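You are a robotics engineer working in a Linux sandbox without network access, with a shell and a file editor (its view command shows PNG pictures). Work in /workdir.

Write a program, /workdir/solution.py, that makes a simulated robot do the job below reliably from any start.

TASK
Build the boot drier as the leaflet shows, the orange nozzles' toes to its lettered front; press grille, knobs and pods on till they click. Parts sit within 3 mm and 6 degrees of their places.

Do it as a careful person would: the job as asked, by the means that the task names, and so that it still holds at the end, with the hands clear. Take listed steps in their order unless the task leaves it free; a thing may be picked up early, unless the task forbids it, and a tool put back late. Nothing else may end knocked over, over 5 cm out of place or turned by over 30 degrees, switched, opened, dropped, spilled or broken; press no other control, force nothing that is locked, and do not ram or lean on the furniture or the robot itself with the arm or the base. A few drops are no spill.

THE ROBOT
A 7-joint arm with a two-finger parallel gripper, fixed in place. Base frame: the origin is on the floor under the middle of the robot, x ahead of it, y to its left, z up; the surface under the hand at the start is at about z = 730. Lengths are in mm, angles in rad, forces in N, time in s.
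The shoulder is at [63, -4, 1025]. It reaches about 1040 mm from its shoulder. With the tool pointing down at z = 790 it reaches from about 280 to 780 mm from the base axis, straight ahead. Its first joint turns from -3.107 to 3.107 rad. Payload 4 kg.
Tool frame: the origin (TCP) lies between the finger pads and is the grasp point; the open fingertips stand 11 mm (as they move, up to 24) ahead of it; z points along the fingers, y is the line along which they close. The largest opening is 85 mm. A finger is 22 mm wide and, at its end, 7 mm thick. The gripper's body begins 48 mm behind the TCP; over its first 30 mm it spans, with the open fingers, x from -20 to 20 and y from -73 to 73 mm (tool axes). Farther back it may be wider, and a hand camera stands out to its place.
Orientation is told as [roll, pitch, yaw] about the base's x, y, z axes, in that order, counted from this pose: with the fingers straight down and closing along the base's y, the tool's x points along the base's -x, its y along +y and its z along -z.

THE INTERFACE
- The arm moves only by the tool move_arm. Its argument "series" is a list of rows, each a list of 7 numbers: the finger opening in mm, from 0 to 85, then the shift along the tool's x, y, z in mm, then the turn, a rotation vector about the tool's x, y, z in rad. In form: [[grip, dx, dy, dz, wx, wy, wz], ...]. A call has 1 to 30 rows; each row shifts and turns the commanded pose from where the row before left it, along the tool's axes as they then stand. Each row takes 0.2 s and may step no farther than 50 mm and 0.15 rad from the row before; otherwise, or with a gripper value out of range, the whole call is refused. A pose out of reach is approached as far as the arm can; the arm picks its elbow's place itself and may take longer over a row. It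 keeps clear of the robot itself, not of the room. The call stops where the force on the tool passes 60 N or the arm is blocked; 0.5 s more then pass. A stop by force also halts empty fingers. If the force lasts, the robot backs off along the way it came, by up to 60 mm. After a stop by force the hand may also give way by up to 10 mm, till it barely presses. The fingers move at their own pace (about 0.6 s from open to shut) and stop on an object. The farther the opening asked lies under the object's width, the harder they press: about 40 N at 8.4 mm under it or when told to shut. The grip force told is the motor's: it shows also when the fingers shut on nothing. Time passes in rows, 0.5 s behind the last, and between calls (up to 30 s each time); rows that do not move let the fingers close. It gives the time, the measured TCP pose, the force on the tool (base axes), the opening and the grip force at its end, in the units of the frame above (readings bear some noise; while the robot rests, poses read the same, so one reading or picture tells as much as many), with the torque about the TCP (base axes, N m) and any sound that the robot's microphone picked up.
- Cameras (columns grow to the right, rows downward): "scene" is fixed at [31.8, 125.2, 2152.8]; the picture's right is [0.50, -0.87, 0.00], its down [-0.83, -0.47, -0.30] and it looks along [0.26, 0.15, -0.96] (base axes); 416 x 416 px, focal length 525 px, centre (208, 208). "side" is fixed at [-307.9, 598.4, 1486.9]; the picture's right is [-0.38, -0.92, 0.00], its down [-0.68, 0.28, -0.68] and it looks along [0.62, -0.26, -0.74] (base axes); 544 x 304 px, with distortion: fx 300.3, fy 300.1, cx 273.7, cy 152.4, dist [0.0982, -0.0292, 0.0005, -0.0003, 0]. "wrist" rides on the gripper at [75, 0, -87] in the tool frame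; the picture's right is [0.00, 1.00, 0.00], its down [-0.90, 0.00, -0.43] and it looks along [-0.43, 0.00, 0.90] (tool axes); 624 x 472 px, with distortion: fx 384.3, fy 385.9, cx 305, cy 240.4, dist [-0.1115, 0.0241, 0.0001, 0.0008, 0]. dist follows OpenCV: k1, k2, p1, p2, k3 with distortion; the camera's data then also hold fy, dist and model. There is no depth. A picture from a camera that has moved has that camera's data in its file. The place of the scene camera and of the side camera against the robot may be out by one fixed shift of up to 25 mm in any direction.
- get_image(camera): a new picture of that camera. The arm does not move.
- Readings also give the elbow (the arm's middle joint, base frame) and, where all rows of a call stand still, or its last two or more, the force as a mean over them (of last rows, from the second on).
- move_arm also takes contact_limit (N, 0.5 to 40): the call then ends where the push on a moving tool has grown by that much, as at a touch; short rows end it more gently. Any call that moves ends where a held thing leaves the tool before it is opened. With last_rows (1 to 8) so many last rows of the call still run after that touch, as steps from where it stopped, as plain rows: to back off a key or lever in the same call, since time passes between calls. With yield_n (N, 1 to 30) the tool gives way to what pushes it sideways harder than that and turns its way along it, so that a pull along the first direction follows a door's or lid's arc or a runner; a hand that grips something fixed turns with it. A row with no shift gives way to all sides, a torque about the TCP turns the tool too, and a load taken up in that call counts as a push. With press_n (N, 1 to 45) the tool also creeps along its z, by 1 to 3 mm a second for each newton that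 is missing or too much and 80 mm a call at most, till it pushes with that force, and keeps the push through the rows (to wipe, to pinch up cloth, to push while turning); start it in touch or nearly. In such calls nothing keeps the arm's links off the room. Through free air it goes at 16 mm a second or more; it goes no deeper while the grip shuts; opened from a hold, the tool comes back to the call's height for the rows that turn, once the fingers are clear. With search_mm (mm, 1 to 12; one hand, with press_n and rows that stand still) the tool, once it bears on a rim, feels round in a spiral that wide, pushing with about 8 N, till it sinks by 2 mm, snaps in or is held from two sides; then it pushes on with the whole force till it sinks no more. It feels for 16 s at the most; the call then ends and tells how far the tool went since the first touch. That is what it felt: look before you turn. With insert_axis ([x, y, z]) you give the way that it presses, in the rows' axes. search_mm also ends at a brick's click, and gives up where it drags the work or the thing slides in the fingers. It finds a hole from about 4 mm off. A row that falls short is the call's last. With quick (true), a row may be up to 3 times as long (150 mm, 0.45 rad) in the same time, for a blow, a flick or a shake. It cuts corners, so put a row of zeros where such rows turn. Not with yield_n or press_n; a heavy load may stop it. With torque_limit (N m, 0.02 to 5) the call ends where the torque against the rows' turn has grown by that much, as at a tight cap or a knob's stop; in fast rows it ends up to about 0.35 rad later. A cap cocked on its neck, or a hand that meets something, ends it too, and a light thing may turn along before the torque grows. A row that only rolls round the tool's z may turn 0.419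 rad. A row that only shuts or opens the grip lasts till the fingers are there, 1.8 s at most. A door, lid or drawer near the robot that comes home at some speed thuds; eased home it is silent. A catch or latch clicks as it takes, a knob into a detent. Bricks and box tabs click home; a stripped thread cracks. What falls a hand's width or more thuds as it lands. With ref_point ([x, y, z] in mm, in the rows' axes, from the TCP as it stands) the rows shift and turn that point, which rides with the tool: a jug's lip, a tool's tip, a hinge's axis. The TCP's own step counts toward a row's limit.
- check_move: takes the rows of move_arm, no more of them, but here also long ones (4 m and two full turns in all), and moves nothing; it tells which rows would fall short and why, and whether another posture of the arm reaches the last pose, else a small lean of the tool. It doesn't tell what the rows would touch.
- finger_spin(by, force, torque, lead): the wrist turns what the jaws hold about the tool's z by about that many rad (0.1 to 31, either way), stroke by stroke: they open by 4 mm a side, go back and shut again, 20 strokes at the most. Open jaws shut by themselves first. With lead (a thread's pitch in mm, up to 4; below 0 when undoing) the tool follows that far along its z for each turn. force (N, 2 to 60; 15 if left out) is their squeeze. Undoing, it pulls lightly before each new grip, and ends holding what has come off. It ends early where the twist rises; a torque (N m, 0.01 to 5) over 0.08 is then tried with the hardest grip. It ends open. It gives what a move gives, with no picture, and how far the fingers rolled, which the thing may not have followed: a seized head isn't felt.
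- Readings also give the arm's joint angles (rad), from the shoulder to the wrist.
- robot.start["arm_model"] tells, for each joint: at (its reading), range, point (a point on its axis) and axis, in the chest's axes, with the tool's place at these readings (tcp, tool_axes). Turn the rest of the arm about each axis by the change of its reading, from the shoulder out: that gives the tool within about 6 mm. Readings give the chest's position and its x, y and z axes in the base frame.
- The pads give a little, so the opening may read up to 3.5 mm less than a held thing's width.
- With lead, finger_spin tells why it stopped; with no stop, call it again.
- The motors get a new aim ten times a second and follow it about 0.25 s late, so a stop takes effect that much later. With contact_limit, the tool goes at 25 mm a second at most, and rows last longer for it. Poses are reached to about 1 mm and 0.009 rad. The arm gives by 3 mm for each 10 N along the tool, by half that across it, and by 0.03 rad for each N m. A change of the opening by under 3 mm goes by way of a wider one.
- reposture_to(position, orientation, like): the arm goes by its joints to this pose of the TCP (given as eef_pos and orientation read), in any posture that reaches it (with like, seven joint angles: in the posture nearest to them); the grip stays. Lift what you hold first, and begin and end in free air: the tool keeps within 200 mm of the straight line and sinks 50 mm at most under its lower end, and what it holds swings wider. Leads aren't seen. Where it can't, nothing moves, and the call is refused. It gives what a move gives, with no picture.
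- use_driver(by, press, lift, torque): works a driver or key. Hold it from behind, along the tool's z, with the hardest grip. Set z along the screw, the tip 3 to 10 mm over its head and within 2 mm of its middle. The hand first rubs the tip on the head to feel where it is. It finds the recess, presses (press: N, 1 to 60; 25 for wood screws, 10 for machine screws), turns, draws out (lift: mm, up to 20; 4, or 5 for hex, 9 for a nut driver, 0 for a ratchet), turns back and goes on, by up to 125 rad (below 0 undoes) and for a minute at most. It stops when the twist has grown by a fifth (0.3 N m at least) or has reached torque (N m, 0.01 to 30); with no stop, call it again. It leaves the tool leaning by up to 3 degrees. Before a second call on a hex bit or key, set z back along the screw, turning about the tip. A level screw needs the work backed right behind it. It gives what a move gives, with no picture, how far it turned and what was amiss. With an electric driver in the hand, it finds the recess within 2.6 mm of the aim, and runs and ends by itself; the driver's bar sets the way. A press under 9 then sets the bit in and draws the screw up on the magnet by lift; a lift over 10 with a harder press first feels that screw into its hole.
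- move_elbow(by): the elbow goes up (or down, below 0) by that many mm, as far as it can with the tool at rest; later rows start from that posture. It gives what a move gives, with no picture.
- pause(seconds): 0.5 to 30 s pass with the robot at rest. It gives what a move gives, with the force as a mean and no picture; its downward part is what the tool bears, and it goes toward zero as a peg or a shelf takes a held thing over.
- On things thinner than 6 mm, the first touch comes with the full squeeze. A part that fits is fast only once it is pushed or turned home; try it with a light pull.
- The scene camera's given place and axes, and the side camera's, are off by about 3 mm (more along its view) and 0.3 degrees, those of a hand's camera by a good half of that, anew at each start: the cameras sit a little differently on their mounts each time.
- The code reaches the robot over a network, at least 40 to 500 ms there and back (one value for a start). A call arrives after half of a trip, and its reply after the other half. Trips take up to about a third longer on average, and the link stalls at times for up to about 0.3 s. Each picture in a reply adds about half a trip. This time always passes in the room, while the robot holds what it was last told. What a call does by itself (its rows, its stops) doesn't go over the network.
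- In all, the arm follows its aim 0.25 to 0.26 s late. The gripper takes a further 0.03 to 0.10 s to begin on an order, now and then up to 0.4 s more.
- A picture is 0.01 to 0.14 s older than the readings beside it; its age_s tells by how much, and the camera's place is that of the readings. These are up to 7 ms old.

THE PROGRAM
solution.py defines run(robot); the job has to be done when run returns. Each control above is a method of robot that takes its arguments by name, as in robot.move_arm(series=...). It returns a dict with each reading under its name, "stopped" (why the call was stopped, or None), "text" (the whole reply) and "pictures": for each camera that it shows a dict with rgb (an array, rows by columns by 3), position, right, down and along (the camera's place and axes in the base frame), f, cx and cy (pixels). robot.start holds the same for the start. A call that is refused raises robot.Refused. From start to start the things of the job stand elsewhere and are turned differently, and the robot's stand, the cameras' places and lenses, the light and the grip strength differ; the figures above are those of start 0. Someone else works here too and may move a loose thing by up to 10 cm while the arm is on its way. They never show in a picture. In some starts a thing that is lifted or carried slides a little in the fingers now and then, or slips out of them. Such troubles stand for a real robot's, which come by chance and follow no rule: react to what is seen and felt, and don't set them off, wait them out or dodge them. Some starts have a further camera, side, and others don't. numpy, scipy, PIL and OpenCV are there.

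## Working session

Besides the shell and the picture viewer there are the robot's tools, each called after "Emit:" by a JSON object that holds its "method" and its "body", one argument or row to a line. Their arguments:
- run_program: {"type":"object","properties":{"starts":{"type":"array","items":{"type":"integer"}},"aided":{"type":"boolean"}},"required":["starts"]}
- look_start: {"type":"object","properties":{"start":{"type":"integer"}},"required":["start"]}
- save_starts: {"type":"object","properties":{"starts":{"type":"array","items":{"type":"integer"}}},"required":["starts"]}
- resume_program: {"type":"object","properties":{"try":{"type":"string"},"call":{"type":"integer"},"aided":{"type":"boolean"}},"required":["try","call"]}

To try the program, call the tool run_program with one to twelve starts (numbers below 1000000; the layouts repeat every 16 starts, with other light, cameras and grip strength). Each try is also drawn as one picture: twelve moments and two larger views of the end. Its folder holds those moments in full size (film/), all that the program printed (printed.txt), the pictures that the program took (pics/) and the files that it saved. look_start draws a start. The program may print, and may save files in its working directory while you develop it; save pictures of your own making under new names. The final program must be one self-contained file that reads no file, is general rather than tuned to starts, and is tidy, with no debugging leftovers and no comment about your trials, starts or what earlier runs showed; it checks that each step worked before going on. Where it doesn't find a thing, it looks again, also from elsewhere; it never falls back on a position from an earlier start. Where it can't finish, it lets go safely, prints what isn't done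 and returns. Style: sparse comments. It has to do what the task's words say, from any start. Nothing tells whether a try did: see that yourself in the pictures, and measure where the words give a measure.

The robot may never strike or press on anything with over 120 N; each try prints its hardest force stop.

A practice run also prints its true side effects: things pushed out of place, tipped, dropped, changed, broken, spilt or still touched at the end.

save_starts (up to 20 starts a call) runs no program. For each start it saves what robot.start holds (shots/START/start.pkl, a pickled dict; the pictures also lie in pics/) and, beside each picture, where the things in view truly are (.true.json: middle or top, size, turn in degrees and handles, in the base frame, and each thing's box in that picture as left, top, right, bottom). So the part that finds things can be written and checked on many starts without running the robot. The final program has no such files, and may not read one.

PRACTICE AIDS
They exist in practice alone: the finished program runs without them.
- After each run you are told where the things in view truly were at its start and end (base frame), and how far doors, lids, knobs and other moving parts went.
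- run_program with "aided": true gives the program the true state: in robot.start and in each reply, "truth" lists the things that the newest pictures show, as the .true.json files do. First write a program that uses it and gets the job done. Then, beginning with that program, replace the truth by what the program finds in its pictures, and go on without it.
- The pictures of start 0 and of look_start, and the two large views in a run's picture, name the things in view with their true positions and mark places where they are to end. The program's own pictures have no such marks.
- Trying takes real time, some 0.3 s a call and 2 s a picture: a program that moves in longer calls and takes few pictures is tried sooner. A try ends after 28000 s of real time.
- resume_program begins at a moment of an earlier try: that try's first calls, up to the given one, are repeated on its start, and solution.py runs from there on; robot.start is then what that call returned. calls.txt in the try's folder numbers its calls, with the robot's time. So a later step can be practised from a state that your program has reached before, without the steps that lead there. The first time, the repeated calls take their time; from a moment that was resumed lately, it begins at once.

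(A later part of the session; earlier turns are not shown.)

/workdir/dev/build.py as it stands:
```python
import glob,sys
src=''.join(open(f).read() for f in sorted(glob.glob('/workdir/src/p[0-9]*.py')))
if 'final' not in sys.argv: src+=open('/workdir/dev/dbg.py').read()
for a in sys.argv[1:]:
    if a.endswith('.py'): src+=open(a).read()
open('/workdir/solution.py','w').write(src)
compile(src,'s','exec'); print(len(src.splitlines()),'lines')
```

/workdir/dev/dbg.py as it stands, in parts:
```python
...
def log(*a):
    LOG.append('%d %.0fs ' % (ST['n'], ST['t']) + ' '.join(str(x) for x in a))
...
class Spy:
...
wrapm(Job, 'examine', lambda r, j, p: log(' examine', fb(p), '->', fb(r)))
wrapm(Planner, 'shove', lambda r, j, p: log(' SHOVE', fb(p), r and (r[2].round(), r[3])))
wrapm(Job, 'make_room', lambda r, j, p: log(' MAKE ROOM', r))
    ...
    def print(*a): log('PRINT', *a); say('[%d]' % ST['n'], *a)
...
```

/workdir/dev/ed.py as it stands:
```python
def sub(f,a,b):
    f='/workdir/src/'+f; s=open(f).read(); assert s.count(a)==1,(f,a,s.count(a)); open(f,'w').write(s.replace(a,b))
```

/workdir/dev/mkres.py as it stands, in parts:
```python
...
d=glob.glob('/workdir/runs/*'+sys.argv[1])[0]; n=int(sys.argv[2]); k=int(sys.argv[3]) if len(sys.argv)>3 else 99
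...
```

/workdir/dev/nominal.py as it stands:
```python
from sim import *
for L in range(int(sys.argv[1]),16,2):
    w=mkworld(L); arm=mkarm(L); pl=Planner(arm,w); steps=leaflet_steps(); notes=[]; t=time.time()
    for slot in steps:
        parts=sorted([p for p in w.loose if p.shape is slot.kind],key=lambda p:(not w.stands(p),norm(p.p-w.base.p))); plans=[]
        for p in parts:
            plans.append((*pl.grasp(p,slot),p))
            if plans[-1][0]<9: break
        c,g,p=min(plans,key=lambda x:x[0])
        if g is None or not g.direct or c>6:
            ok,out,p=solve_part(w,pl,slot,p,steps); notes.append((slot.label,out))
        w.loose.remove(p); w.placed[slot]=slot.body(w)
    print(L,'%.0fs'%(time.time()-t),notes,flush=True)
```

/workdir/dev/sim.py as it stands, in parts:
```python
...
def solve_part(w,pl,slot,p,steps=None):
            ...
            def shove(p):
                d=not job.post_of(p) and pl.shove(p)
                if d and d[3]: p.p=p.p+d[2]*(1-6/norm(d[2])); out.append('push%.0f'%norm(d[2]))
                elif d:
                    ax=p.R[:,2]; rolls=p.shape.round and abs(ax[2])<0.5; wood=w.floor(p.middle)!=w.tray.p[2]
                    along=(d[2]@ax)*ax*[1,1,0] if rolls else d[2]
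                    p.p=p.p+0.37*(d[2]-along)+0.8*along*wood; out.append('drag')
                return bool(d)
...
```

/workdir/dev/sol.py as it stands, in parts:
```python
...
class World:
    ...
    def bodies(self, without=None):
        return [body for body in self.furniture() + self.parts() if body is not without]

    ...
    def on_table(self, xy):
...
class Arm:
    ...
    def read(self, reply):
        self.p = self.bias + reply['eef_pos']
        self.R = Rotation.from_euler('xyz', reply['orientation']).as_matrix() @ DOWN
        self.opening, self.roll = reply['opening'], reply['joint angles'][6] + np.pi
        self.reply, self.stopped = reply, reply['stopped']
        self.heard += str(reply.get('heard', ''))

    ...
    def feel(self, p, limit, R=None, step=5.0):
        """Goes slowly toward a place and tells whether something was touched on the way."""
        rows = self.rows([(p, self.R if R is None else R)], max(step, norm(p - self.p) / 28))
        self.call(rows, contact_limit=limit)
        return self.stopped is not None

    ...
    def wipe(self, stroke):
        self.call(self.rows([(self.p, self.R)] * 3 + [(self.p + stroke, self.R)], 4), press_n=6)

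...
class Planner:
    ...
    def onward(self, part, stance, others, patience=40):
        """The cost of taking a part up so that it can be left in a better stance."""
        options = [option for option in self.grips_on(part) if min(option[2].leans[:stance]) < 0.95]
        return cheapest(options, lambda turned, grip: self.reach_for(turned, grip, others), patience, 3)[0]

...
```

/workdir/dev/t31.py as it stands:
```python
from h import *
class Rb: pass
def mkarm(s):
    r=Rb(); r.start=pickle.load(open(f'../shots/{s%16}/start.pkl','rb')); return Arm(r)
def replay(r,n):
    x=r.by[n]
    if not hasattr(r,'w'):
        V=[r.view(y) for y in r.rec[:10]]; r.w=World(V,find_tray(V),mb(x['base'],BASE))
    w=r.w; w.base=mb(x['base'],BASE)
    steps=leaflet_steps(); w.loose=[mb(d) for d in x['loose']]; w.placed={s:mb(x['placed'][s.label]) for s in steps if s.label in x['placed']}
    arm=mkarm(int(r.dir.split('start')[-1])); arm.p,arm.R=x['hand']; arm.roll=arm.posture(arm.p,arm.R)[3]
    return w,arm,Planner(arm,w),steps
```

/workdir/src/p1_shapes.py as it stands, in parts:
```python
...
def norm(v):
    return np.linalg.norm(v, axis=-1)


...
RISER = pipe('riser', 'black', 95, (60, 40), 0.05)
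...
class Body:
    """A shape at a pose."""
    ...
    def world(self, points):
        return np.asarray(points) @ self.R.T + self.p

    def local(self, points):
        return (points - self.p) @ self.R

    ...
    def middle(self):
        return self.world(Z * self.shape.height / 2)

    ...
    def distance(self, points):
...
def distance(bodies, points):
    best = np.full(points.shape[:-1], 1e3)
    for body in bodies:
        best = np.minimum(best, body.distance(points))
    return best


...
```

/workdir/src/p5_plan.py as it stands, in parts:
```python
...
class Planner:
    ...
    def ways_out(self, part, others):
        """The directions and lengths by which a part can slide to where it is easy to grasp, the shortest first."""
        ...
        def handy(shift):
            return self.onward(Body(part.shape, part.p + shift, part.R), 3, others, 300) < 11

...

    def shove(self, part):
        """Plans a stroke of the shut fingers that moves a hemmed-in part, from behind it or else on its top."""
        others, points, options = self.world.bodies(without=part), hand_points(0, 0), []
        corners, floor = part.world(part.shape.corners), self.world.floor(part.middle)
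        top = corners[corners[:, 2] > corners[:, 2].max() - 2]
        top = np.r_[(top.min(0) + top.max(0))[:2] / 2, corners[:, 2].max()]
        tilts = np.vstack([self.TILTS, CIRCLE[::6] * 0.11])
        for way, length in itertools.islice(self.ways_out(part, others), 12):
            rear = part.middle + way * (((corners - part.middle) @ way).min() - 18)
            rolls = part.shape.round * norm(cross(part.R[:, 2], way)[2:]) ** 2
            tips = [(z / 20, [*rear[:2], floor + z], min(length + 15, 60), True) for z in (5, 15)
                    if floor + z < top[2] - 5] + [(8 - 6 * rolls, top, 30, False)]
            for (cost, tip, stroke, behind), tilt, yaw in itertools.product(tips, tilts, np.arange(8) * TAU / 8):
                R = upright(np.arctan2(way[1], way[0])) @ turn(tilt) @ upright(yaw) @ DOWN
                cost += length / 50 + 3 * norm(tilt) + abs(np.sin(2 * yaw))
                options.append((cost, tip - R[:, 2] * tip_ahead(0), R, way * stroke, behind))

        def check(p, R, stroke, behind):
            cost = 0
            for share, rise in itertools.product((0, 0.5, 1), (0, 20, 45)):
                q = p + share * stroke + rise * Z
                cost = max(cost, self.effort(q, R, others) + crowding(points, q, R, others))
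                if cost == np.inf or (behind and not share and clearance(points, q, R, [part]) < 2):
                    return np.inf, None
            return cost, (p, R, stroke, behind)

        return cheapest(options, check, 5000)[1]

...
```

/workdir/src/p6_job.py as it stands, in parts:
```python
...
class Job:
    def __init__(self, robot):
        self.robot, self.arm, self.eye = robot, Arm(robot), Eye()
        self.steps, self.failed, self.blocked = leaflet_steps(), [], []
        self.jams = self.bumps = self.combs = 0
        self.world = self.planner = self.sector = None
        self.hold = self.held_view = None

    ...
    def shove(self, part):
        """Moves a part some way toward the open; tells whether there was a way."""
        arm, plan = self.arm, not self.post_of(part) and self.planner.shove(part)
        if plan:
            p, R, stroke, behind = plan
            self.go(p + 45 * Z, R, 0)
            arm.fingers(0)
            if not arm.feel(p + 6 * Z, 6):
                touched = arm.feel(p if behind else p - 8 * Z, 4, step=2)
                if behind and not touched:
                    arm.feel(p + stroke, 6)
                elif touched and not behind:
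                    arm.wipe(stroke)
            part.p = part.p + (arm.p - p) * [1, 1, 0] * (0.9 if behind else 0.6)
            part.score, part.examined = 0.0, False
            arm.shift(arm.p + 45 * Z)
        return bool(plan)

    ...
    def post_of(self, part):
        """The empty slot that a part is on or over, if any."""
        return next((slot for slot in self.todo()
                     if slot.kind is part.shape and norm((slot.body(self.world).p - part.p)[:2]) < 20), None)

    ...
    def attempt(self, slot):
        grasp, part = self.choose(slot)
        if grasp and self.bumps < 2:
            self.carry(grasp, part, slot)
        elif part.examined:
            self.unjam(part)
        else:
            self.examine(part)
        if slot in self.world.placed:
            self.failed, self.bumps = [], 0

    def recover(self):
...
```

```bash
cd /workdir/dev; python - <<'E'
from ed import sub
sub('p5_plan.py','''    def shove(self, part):
''','''    def shove(self, part, last):
''')
sub('p5_plan.py','''                cost += length / 50 + 3 * norm(tilt) + abs(np.sin(2 * yaw))
''','''                cost += length / 50 + 3 * norm(tilt) + abs(np.sin(2 * yaw)) + 8 * (way @ last < 0)
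''')
sub('p6_job.py','not self.post_of(part) and self.planner.shove(part)','not self.post_of(part) and self.planner.shove(part, self.stroke)')
sub('p6_job.py','''            p, R, stroke, behind = plan
''','''            p, R, self.stroke, behind = plan
''')
sub('p6_job.py','arm.feel(p + stroke, 6)','arm.feel(p + self.stroke, 6)')
sub('p6_job.py','arm.wipe(stroke)','arm.wipe(self.stroke)')
sub('p6_job.py','''        self.jams = self.bumps = self.combs = 0
''','''        self.jams, self.bumps, self.combs, self.stroke = 0, 0, 0, np.zeros(3)
''')
sub('p6_job.py','''            self.failed, self.bumps = [], 0
''','''            self.failed, self.bumps, self.stroke = [], 0, np.zeros(3)
''')
s=open('sim.py').read()
s=s.replace("d=not job.post_of(p) and pl.shove(p)","d=not job.post_of(p) and pl.shove(p,getattr(job,'stroke',np.zeros(3)))\n                if d: job.stroke=d[2]")
open('sim.py','w').write(s)
s=open('dbg.py').read()
s=s.replace("lambda r, j, p: log(' SHOVE'","lambda r, j, p, l: log(' SHOVE'")
open('dbg.py','w').write(s)
E
cd ..; python dev/mkres.py 024_start104 466 1; python dev/build.py dev/x_res.py
```

```text
466 examine/close_views/look_from front right riser
1997 lines
```

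Emit:
{"method": "resume_program", "body": {
  "try": "024_start104",
  "call": 466,
  "aided": true
}}

```text
start 104: the program ran to its end; ended at 1633 s after 422 calls; force stops 0; side effects: none; picture: runs/029_start104/film.png
truly, at the start (base frame, mm): black riser pipe middle [298.0, 636.0, 789.0], turned -45.0 degrees; drip cup middle [103.0, 400.0, 750.0], turned 114.0 degrees; black riser pipe middle [199.0, 735.0, 789.0], turned -45.0 degrees; drip cup middle [18.0, 548.0, 750.0], turned -45.0 degrees; grey extension pipe middle [252.0, 565.0, 779.0], turned -35.0 degrees; boot nozzle middle [103.0, 642.0, 775.0], turned -45.0 degrees; cone nozzle middle [190.0, 622.0, 783.0], turned -45.0 degrees; black riser pipe middle [590.0, 247.0, 789.0], turned 122.0 degrees; drip cup middle [334.0, 195.0, 750.0], turned -135.0 degrees; black riser pipe middle [785.0, 115.0, 777.0], turned 101.0 degrees; drip cup middle [524.0, 52.0, 750.0], turned 90.0 degrees; grey extension pipe middle [833.0, 262.0, 748.0], turned 142.0 degrees; boot nozzle middle [650.0, 96.0, 775.0], turned -45.0 degrees; cone nozzle middle [629.0, 183.0, 783.0], turned -45.0 degrees; air filter middle [196.0, 456.0, 751.0], turned 140.0 degrees; scent pod middle [311.0, 352.0, 758.0], turned -114.0 degrees
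truly, at the end (base frame, mm): black riser pipe middle [514.0, 522.0, 748.0], turned 46.0 degrees; drip cup middle [103.0, 400.0, 750.0], turned 114.0 degrees; black riser pipe middle [512.0, 406.0, 844.0], turned 45.0 degrees; drip cup middle [18.0, 548.0, 750.0], turned -45.0 degrees; grey extension pipe middle [252.0, 565.0, 779.0], turned -35.0 degrees; boot nozzle middle [103.0, 642.0, 775.0], turned -45.0 degrees; cone nozzle middle [190.0, 622.0, 783.0], turned -45.0 degrees; black riser pipe middle [412.0, 505.0, 844.0], turned 130.0 degrees; drip cup middle [334.0, 195.0, 750.0], turned -135.0 degrees; black riser pipe middle [301.0, 484.0, 844.0], turned 63.0 degrees; drip cup middle [524.0, 52.0, 750.0], turned 90.0 degrees; grey extension pipe middle [833.0, 262.0, 748.0], turned 142.0 degrees; boot nozzle middle [650.0, 96.0, 775.0], turned -45.0 degrees; cone nozzle middle [629.0, 183.0, 783.0], turned -45.0 degrees; scent pod middle [364.0, 562.0, 813.0], turned -174.0 degrees; heat knob middle [353.0, 414.0, 806.0], turned -72.0 degrees
[60] front right riser: the riser is out of reach
[100] front right riser: the riser is out of reach
[140] front right riser: the riser is out of reach
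[180] front right riser: the riser is out of reach
[220] front right riser: the riser is out of reach
[260] front right riser: the riser is out of reach
[300] front right riser: the riser is out of reach
[340] front right riser: the riser is out of reach
[380] front right riser: the riser is out of reach
[420] front right riser: the riser is out of reach
[420] Stopped: too many setbacks
[422] Not done: front right riser, rear left cup, rear right cup, front left cup, front right cup, left extension, right extension, left cone, right cone, left boot, right boot.
calls 422 sim 1632 cpu 238
```

```bash
cd /workdir; grep -E "SHOVE|PRINT|plan| \. |MAKE" runs/029_start104/log.txt | cut -c1-150 | head -30; python dev/mkres.py 024_start105 462 1; python dev/build.py dev/x_res.py
```

```text
43 860s  SHOVE riser p[458.6 573.3 750.7] lean93.2 yaw47.5 sc0.77 (array([ 21., -21.,  -0.]), False)
47 891s    . {'contact_limit': 4} [471.5, 563.2, 792.2] F [0.8, 0.5, 0.6] op 0.0  stopped in row 7: the force on the tool changed by as much as was as
48 894s    . {'press_n': 6} [491.4, 544.4, 792.5] F [-0.9, 1.4, 6.5] op 0.0   t: 893.7|eef_pos: [491.4, 544.4, 792.5]|orientation: [-0.073, 0.077, -0.
60 915s  SHOVE riser p[479.  555.3 748.8] lean91.6 yaw47.8 sc0.79 None
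60 915s  MAKE ROOM False
60 915s PRINT front right riser: the riser is out of reach
100 992s  SHOVE riser p[479.2 555.3 749.5] lean92.4 yaw47.6 sc0.77 None
100 992s  MAKE ROOM False
100 992s PRINT front right riser: the riser is out of reach
140 1068s  MAKE ROOM False
140 1068s  SHOVE riser p[479.2 555.1 749.5] lean92.5 yaw47.7 sc0.78 None
140 1068s PRINT front right riser: the riser is out of reach
180 1144s  SHOVE riser p[479.2 555.3 749.2] lean92.0 yaw47.6 sc0.78 None
180 1144s  MAKE ROOM False
180 1144s PRINT front right riser: the riser is out of reach
220 1221s  SHOVE riser p[479.4 555.3 749.7] lean92.7 yaw47.5 sc0.79 None
220 1221s  MAKE ROOM False
220 1221s PRINT front right riser: the riser is out of reach
260 1300s  SHOVE riser p[479.2 555.2 749.5] lean92.2 yaw47.7 sc0.77 None
260 1300s  MAKE ROOM False
260 1300s PRINT front right riser: the riser is out of reach
300 1379s  MAKE ROOM False
300 1379s  SHOVE riser p[479.  555.1 749.2] lean91.9 yaw47.7 sc0.81 None
300 1379s PRINT front right riser: the riser is out of reach
340 1456s  SHOVE riser p[478.9 555.2 749.4] lean92.0 yaw47.8 sc0.78 None
340 1456s  MAKE ROOM False
340 1456s PRINT front right riser: the riser is out of reach
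380 1533s  SHOVE riser p[479.1 555.  749.2] lean92.4 yaw47.7 sc0.78 None
380 1533s  MAKE ROOM False
380 1533s PRINT front right riser: the riser is out of reach
462 examine/close_views/look_from front right riser
1997 lines
```

Emit:
{"method": "resume_program", "body": {
  "try": "024_start105",
  "call": 462,
  "aided": true
}}

```text
start 105: the program ran to its end; ended at 1005 s after 159 calls; force stops 0; side effects: none; picture: runs/030_start105/film.png
truly, at the start (base frame, mm): black riser pipe middle [168.0, 482.0, 789.0], turned 41.0 degrees; drip cup middle [226.0, 627.0, 750.0], turned 146.0 degrees; black riser pipe middle [164.0, 771.0, 789.0], turned -45.0 degrees; drip cup middle [-18.0, 583.0, 750.0], turned -45.0 degrees; grey extension pipe middle [214.0, 721.0, 779.0], turned -45.0 degrees; boot nozzle middle [68.0, 678.0, 775.0], turned -45.0 degrees; cone nozzle middle [155.0, 657.0, 783.0], turned -45.0 degrees; black riser pipe middle [726.0, 268.0, 789.0], turned -100.0 degrees; drip cup middle [248.0, 322.0, 750.0], turned 69.0 degrees; black riser pipe middle [513.0, 66.0, 789.0], turned 123.0 degrees; drip cup middle [742.0, 138.0, 738.0], turned -9.0 degrees; grey extension pipe middle [690.0, 351.0, 767.0], turned -6.0 degrees; boot nozzle middle [614.0, 131.0, 775.0], turned -45.0 degrees; cone nozzle middle [592.0, 227.0, 783.0], turned 166.0 degrees; air filter middle [140.0, 549.0, 751.0], turned -45.0 degrees; scent pod middle [214.0, 418.0, 758.0], turned -42.0 degrees
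truly, at the end (base frame, mm): black riser pipe middle [377.0, 539.0, 844.0], turned 100.0 degrees; drip cup middle [226.0, 627.0, 750.0], turned 146.0 degrees; black riser pipe middle [476.0, 440.0, 844.0], turned 38.0 degrees; drip cup middle [-18.0, 583.0, 750.0], turned -45.0 degrees; grey extension pipe middle [214.0, 721.0, 779.0], turned -45.0 degrees; boot nozzle middle [68.0, 678.0, 775.0], turned -45.0 degrees; cone nozzle middle [155.0, 657.0, 783.0], turned -45.0 degrees; black riser pipe middle [456.0, 329.0, 844.0], turned 22.0 degrees; drip cup middle [248.0, 322.0, 750.0], turned 69.0 degrees; black riser pipe middle [265.0, 520.0, 844.0], turned -14.0 degrees; drip cup middle [742.0, 138.0, 738.0], turned -9.0 degrees; grey extension pipe middle [690.0, 351.0, 767.0], turned -6.0 degrees; boot nozzle middle [614.0, 131.0, 775.0], turned -45.0 degrees; cone nozzle middle [592.0, 227.0, 783.0], turned 166.0 degrees; scent pod middle [329.0, 597.0, 813.0], turned -162.0 degrees; heat knob middle [317.0, 449.0, 806.0], turned 109.0 degrees
[157] Stopped: dev end
[159] Not done: rear left cup, rear right cup, front left cup, front right cup, left extension, right extension, left cone, right cone, left boot, right boot.
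calls 159 sim 1005 cpu 56
```

```bash
cd /workdir; grep -E "SHOVE|PRINT|plan| \. |MAKE" runs/030_start105/log.txt | cut -c1-150 | head -30; python dev/build.py final
```

```text
45 763s  SHOVE riser p[586.5 439.2 749.8] lean92.5 yaw-143.0 sc0.76 (array([ 42., -42.,   0.]), True)
61 816s  SHOVE riser p[627.2 403.9 750.1] lean92.9 yaw-142.4 sc0.74 (array([ 13., -32.,   0.]), True)
77 863s  plan riser p[644.9 382.  749.6] lean92.8 yaw-138.1 sc0.82 tilt3 beta90 op 57 roll1.7 VIA riser p[497.4 203.8 763.1] lean92.9 yaw90.0 sc0.00
87 880s  hold [11.42  0.36 22.08] vs plan [0.42 0.36 1.35] vs seen [-0.5  -0.57 -0.05] rot [-0.  -0.1 -0.3] sc0.70
93 892s    . {'contact_limit': 4} [495.8, 192.8, 782.7] F [-0.1, -0.3, -0.1] op 37.7  stopped in row 4: the force on the tool changed by as much as wa
106 916s  plan riser p[496.5 204.8 762.3] lean92.8 yaw6.1 sc0.78 tilt25 beta68 op 52.6 roll5.4 VIA riser p[497.4 148.  745.5] lean10.0 yaw90.0 sc0.00
116 934s  hold [55.76 -0.74 37.14] vs plan [ 0.33 -0.74  2.92] vs seen [-0.2  -0.22  1.73] rot [ 0.1 -1.1 -0.8] sc0.87
124 951s    . {'contact_limit': 4} [497.7, 149.8, 812.5] F [0.1, -1.4, 0.8] op 34.4  stopped in row 4: the force on the tool changed by as much as was
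135 972s  plan riser p[497.4 147.3 742.1] lean0.0 yaw0.0 sc0.84 tilt0 beta0 op 52.6 roll5.2 
145 986s  hold [-2.34  0.13 71.63] vs plan [-2.34  0.13  0.37] vs seen [-0.42 -0.02 -0.  ] rot [-0.2 -0.3  0.2] sc0.75
153 997s    . {'contact_limit': 6.0} [455.2, 331.2, 868.8] F [0.8, -0.6, 0.9] op 35.2  stopped in row 6: the force on the tool changed by as much as w
157 1001s PRINT Stopped: dev end
159 1005s PRINT Not done: rear left cup, rear right cup, front left cup, front right cup, left extension, right extension, left cone, right cone, left
1902 lines
```

```bash
cd /workdir/dev; cat > t70.py <<'E'
from sim import *
r=Run('029_start104'); x=[y for y in r.rec if y['n']<=100][-1]; w,arm,pl,steps=replay(r,x['n']); p=[q for q in w.loose if q.shape is RISER and q.lean>1][0]
others=w.bodies(without=p); c=p.world(RISER.corners)+3*Z
print('least',distance(others,c).min(), w.on_table(p.middle[:2]), w.leaflet.local(p.middle), w.base.local(p.middle), w.tray.local(p.middle), w.tray.shape.solids[0][1])
for s in (-1,1):
    way=w.base.R[:,0]*s
    print([(L,round(distance(others,c+way*L).min()),round(pl.onward(Body(RISER,p.p+way*L,p.R),3,others,300),1),round(pl.onward(Body(RISER,p.p+way*L,p.R),3,others,3000),1)) for L in range(180,440,20)],flush=True)
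print([(b.shape.name,w.base.local(b.middle).round()) for b in w.loose if w.base.local(b.middle)[1]>0])
E
python t70.py | sed 's/np.float64//g'
```

```text
least 1.0723331319260296 True [-38.07   5.66  24.53] [-10.81 132.95 -50.15] [ -9.62 202.32   4.85] [425.32 177.01  15.  ]
[(180, -1, inf, inf), (200, -2, inf, (5.5)), (220, -2, inf, inf), (240, 1, inf, inf), (260, 1, inf, inf), (280, 1, inf, inf), (300, 1, inf, inf), (320, 1, inf, inf), (340, 1, inf, inf), (360, 1, inf, inf), (380, 1, inf, inf), (400, 1, inf, inf), (420, 1, inf, (8.1))]
[(180, 1, inf, inf), (200, 1, (10.0), (10.0)), (220, 1, (10.0), (10.0)), (240, 1, inf, inf), (260, 1, inf, (5.3)), (280, 1, inf, (5.2)), (300, 1, inf, (5.3)), (320, 1, inf, (5.2)), (340, 1, inf, (4.8)), (360, -12, inf, (5.0)), (380, -12, inf, (5.2)), (400, -4, inf, inf), (420, -5, inf, inf)]
[('extension', array([399., 174., -50.])), ('riser', array([-11., 133., -50.]))]
```

```bash
cd /workdir/dev; python - <<'E'
from ed import sub
sub('p5_plan.py','3, others, 300) < 11','3, others, 2000) < 9')
sub('p5_plan.py','itertools.islice(self.ways_out(part, others), 12)','itertools.islice(self.ways_out(part, others), 10)')
E
cd ..; python dev/mkres.py 024_start104 466 1; python dev/build.py dev/x_res.py
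```

```text
466 examine/close_views/look_from front right riser
1997 lines
```

Emit:
{"method": "resume_program", "body": {
  "try": "024_start104",
  "call": 466,
  "aided": true
}}

```text
start 104: the program ran to its end; ended at 1274 s after 193 calls; force stops 0; side effects: none; picture: runs/031_start104/film.png
truly, at the start (base frame, mm): black riser pipe middle [298.0, 636.0, 789.0], turned -45.0 degrees; drip cup middle [103.0, 400.0, 750.0], turned 114.0 degrees; black riser pipe middle [199.0, 735.0, 789.0], turned -45.0 degrees; drip cup middle [18.0, 548.0, 750.0], turned -45.0 degrees; grey extension pipe middle [252.0, 565.0, 779.0], turned -35.0 degrees; boot nozzle middle [103.0, 642.0, 775.0], turned -45.0 degrees; cone nozzle middle [190.0, 622.0, 783.0], turned -45.0 degrees; black riser pipe middle [590.0, 247.0, 789.0], turned 122.0 degrees; drip cup middle [334.0, 195.0, 750.0], turned -135.0 degrees; black riser pipe middle [785.0, 115.0, 777.0], turned 101.0 degrees; drip cup middle [524.0, 52.0, 750.0], turned 90.0 degrees; grey extension pipe middle [833.0, 262.0, 748.0], turned 142.0 degrees; boot nozzle middle [650.0, 96.0, 775.0], turned -45.0 degrees; cone nozzle middle [629.0, 183.0, 783.0], turned -45.0 degrees; air filter middle [196.0, 456.0, 751.0], turned 140.0 degrees; scent pod middle [311.0, 352.0, 758.0], turned -114.0 degrees
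truly, at the end (base frame, mm): black riser pipe middle [492.0, 294.0, 844.0], turned -112.0 degrees; drip cup middle [103.0, 400.0, 750.0], turned 114.0 degrees; black riser pipe middle [512.0, 406.0, 844.0], turned 45.0 degrees; drip cup middle [18.0, 548.0, 750.0], turned -45.0 degrees; grey extension pipe middle [136.0, 519.0, 779.0], turned 10.0 degrees; boot nozzle middle [103.0, 642.0, 775.0], turned -45.0 degrees; cone nozzle middle [190.0, 622.0, 783.0], turned -45.0 degrees; black riser pipe middle [412.0, 505.0, 844.0], turned 130.0 degrees; drip cup middle [334.0, 195.0, 750.0], turned -135.0 degrees; black riser pipe middle [301.0, 484.0, 844.0], turned 63.0 degrees; drip cup middle [524.0, 52.0, 750.0], turned 90.0 degrees; grey extension pipe middle [833.0, 262.0, 748.0], turned 142.0 degrees; boot nozzle middle [650.0, 96.0, 775.0], turned -45.0 degrees; cone nozzle middle [629.0, 183.0, 783.0], turned -45.0 degrees; scent pod middle [364.0, 562.0, 813.0], turned -174.0 degrees; heat knob middle [353.0, 414.0, 806.0], turned -72.0 degrees
[191] Stopped: dev end
[193] Not done: rear left cup, rear right cup, front left cup, front right cup, left extension, right extension, left cone, right cone, left boot, right boot.
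calls 193 sim 1274 cpu 188
```

```bash
cd /workdir; grep -E "SHOVE|PRINT|plan| \. |MAKE" runs/031_start104/log.txt | cut -c1-150 | head -30; python dev/build.py final
```

```text
43 859s  SHOVE riser p[458.6 573.3 751. ] lean93.3 yaw47.5 sc0.77 (array([-42.,  42.,   0.]), True)
59 919s  SHOVE riser p[422.9 613.1 750.1] lean92.6 yaw45.7 sc0.82 (array([-42.,  42.,   0.]), True)
76 983s  SHOVE riser p[384.8 648.4 750.3] lean92.9 yaw46.2 sc0.86 (array([-42.,  42.,   0.]), True)
102 1062s  hold [-0.22 -0.04 53.87] vs plan [-0.22 -0.04  0.61] vs seen [-0.34  0.22  0.  ] rot [-0.  -0.1 -0. ] sc0.64
108 1073s    . {'contact_limit': 4} [135.4, 518.8, 796.5] F [-0.4, 0.1, -0.3] op 34.2  stopped in row 4: the force on the tool changed by as much as w
110 1076s  MAKE ROOM True
110 1076s  SHOVE riser p[343.5 685.4 749.8] lean92.7 yaw47.2 sc0.81 (array([-42.,  42.,   0.]), True)
125 1135s  SHOVE riser p[309.7 728.2 749.3] lean92.3 yaw42.7 sc0.77 (array([13., 32.,  0.]), True)
140 1171s  plan riser p[312.5 736.8 749.6] lean92.7 yaw49.2 sc0.89 tilt29 beta68 op 40.6 roll5.0 VIA riser p[213.6 355.2 745.9] lean10.0 yaw-30.0 sc0.
150 1189s  hold [55.74  0.26 44.49] vs plan [0.31 0.26 1.27] vs seen [ 0.23 -0.14  1.  ] rot [-0.6 -0.8  0.3] sc0.91
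156 1203s    . {'contact_limit': 4} [206.0, 357.5, 816.3] F [0.9, 0.7, 0.1] op 34.9  stopped in row 4: the force on the tool changed by as much as was
169 1233s  plan riser p[210.2 355.4 742.3] lean0.0 yaw-31.6 sc0.88 tilt0 beta0 op 52.6 roll1.2 
179 1251s  hold [ 0.51 -0.23 71.45] vs plan [ 0.51 -0.23  0.19] vs seen [-0.28 -0.11 -0.  ] rot [ 0.2  0.1 -0.1] sc0.68
191 1270s PRINT Stopped: dev end
193 1274s PRINT Not done: rear left cup, rear right cup, front left cup, front right cup, left extension, right extension, left cone, right cone, left
1902 lines
```

```bash
cd /workdir; ls; wc -l solution.py src/*
```

```text
dev
pics
runs
shots
solution.py
src
src_011
src_012
src_014
src_015
src_024
start0
v
  1902 solution.py
   245 src/p1_shapes.py
   293 src/p2_vision.py
   387 src/p3_find.py
   197 src/p4_move.py
   331 src/p5_plan.py
   449 src/p6_job.py
  3804 total
```

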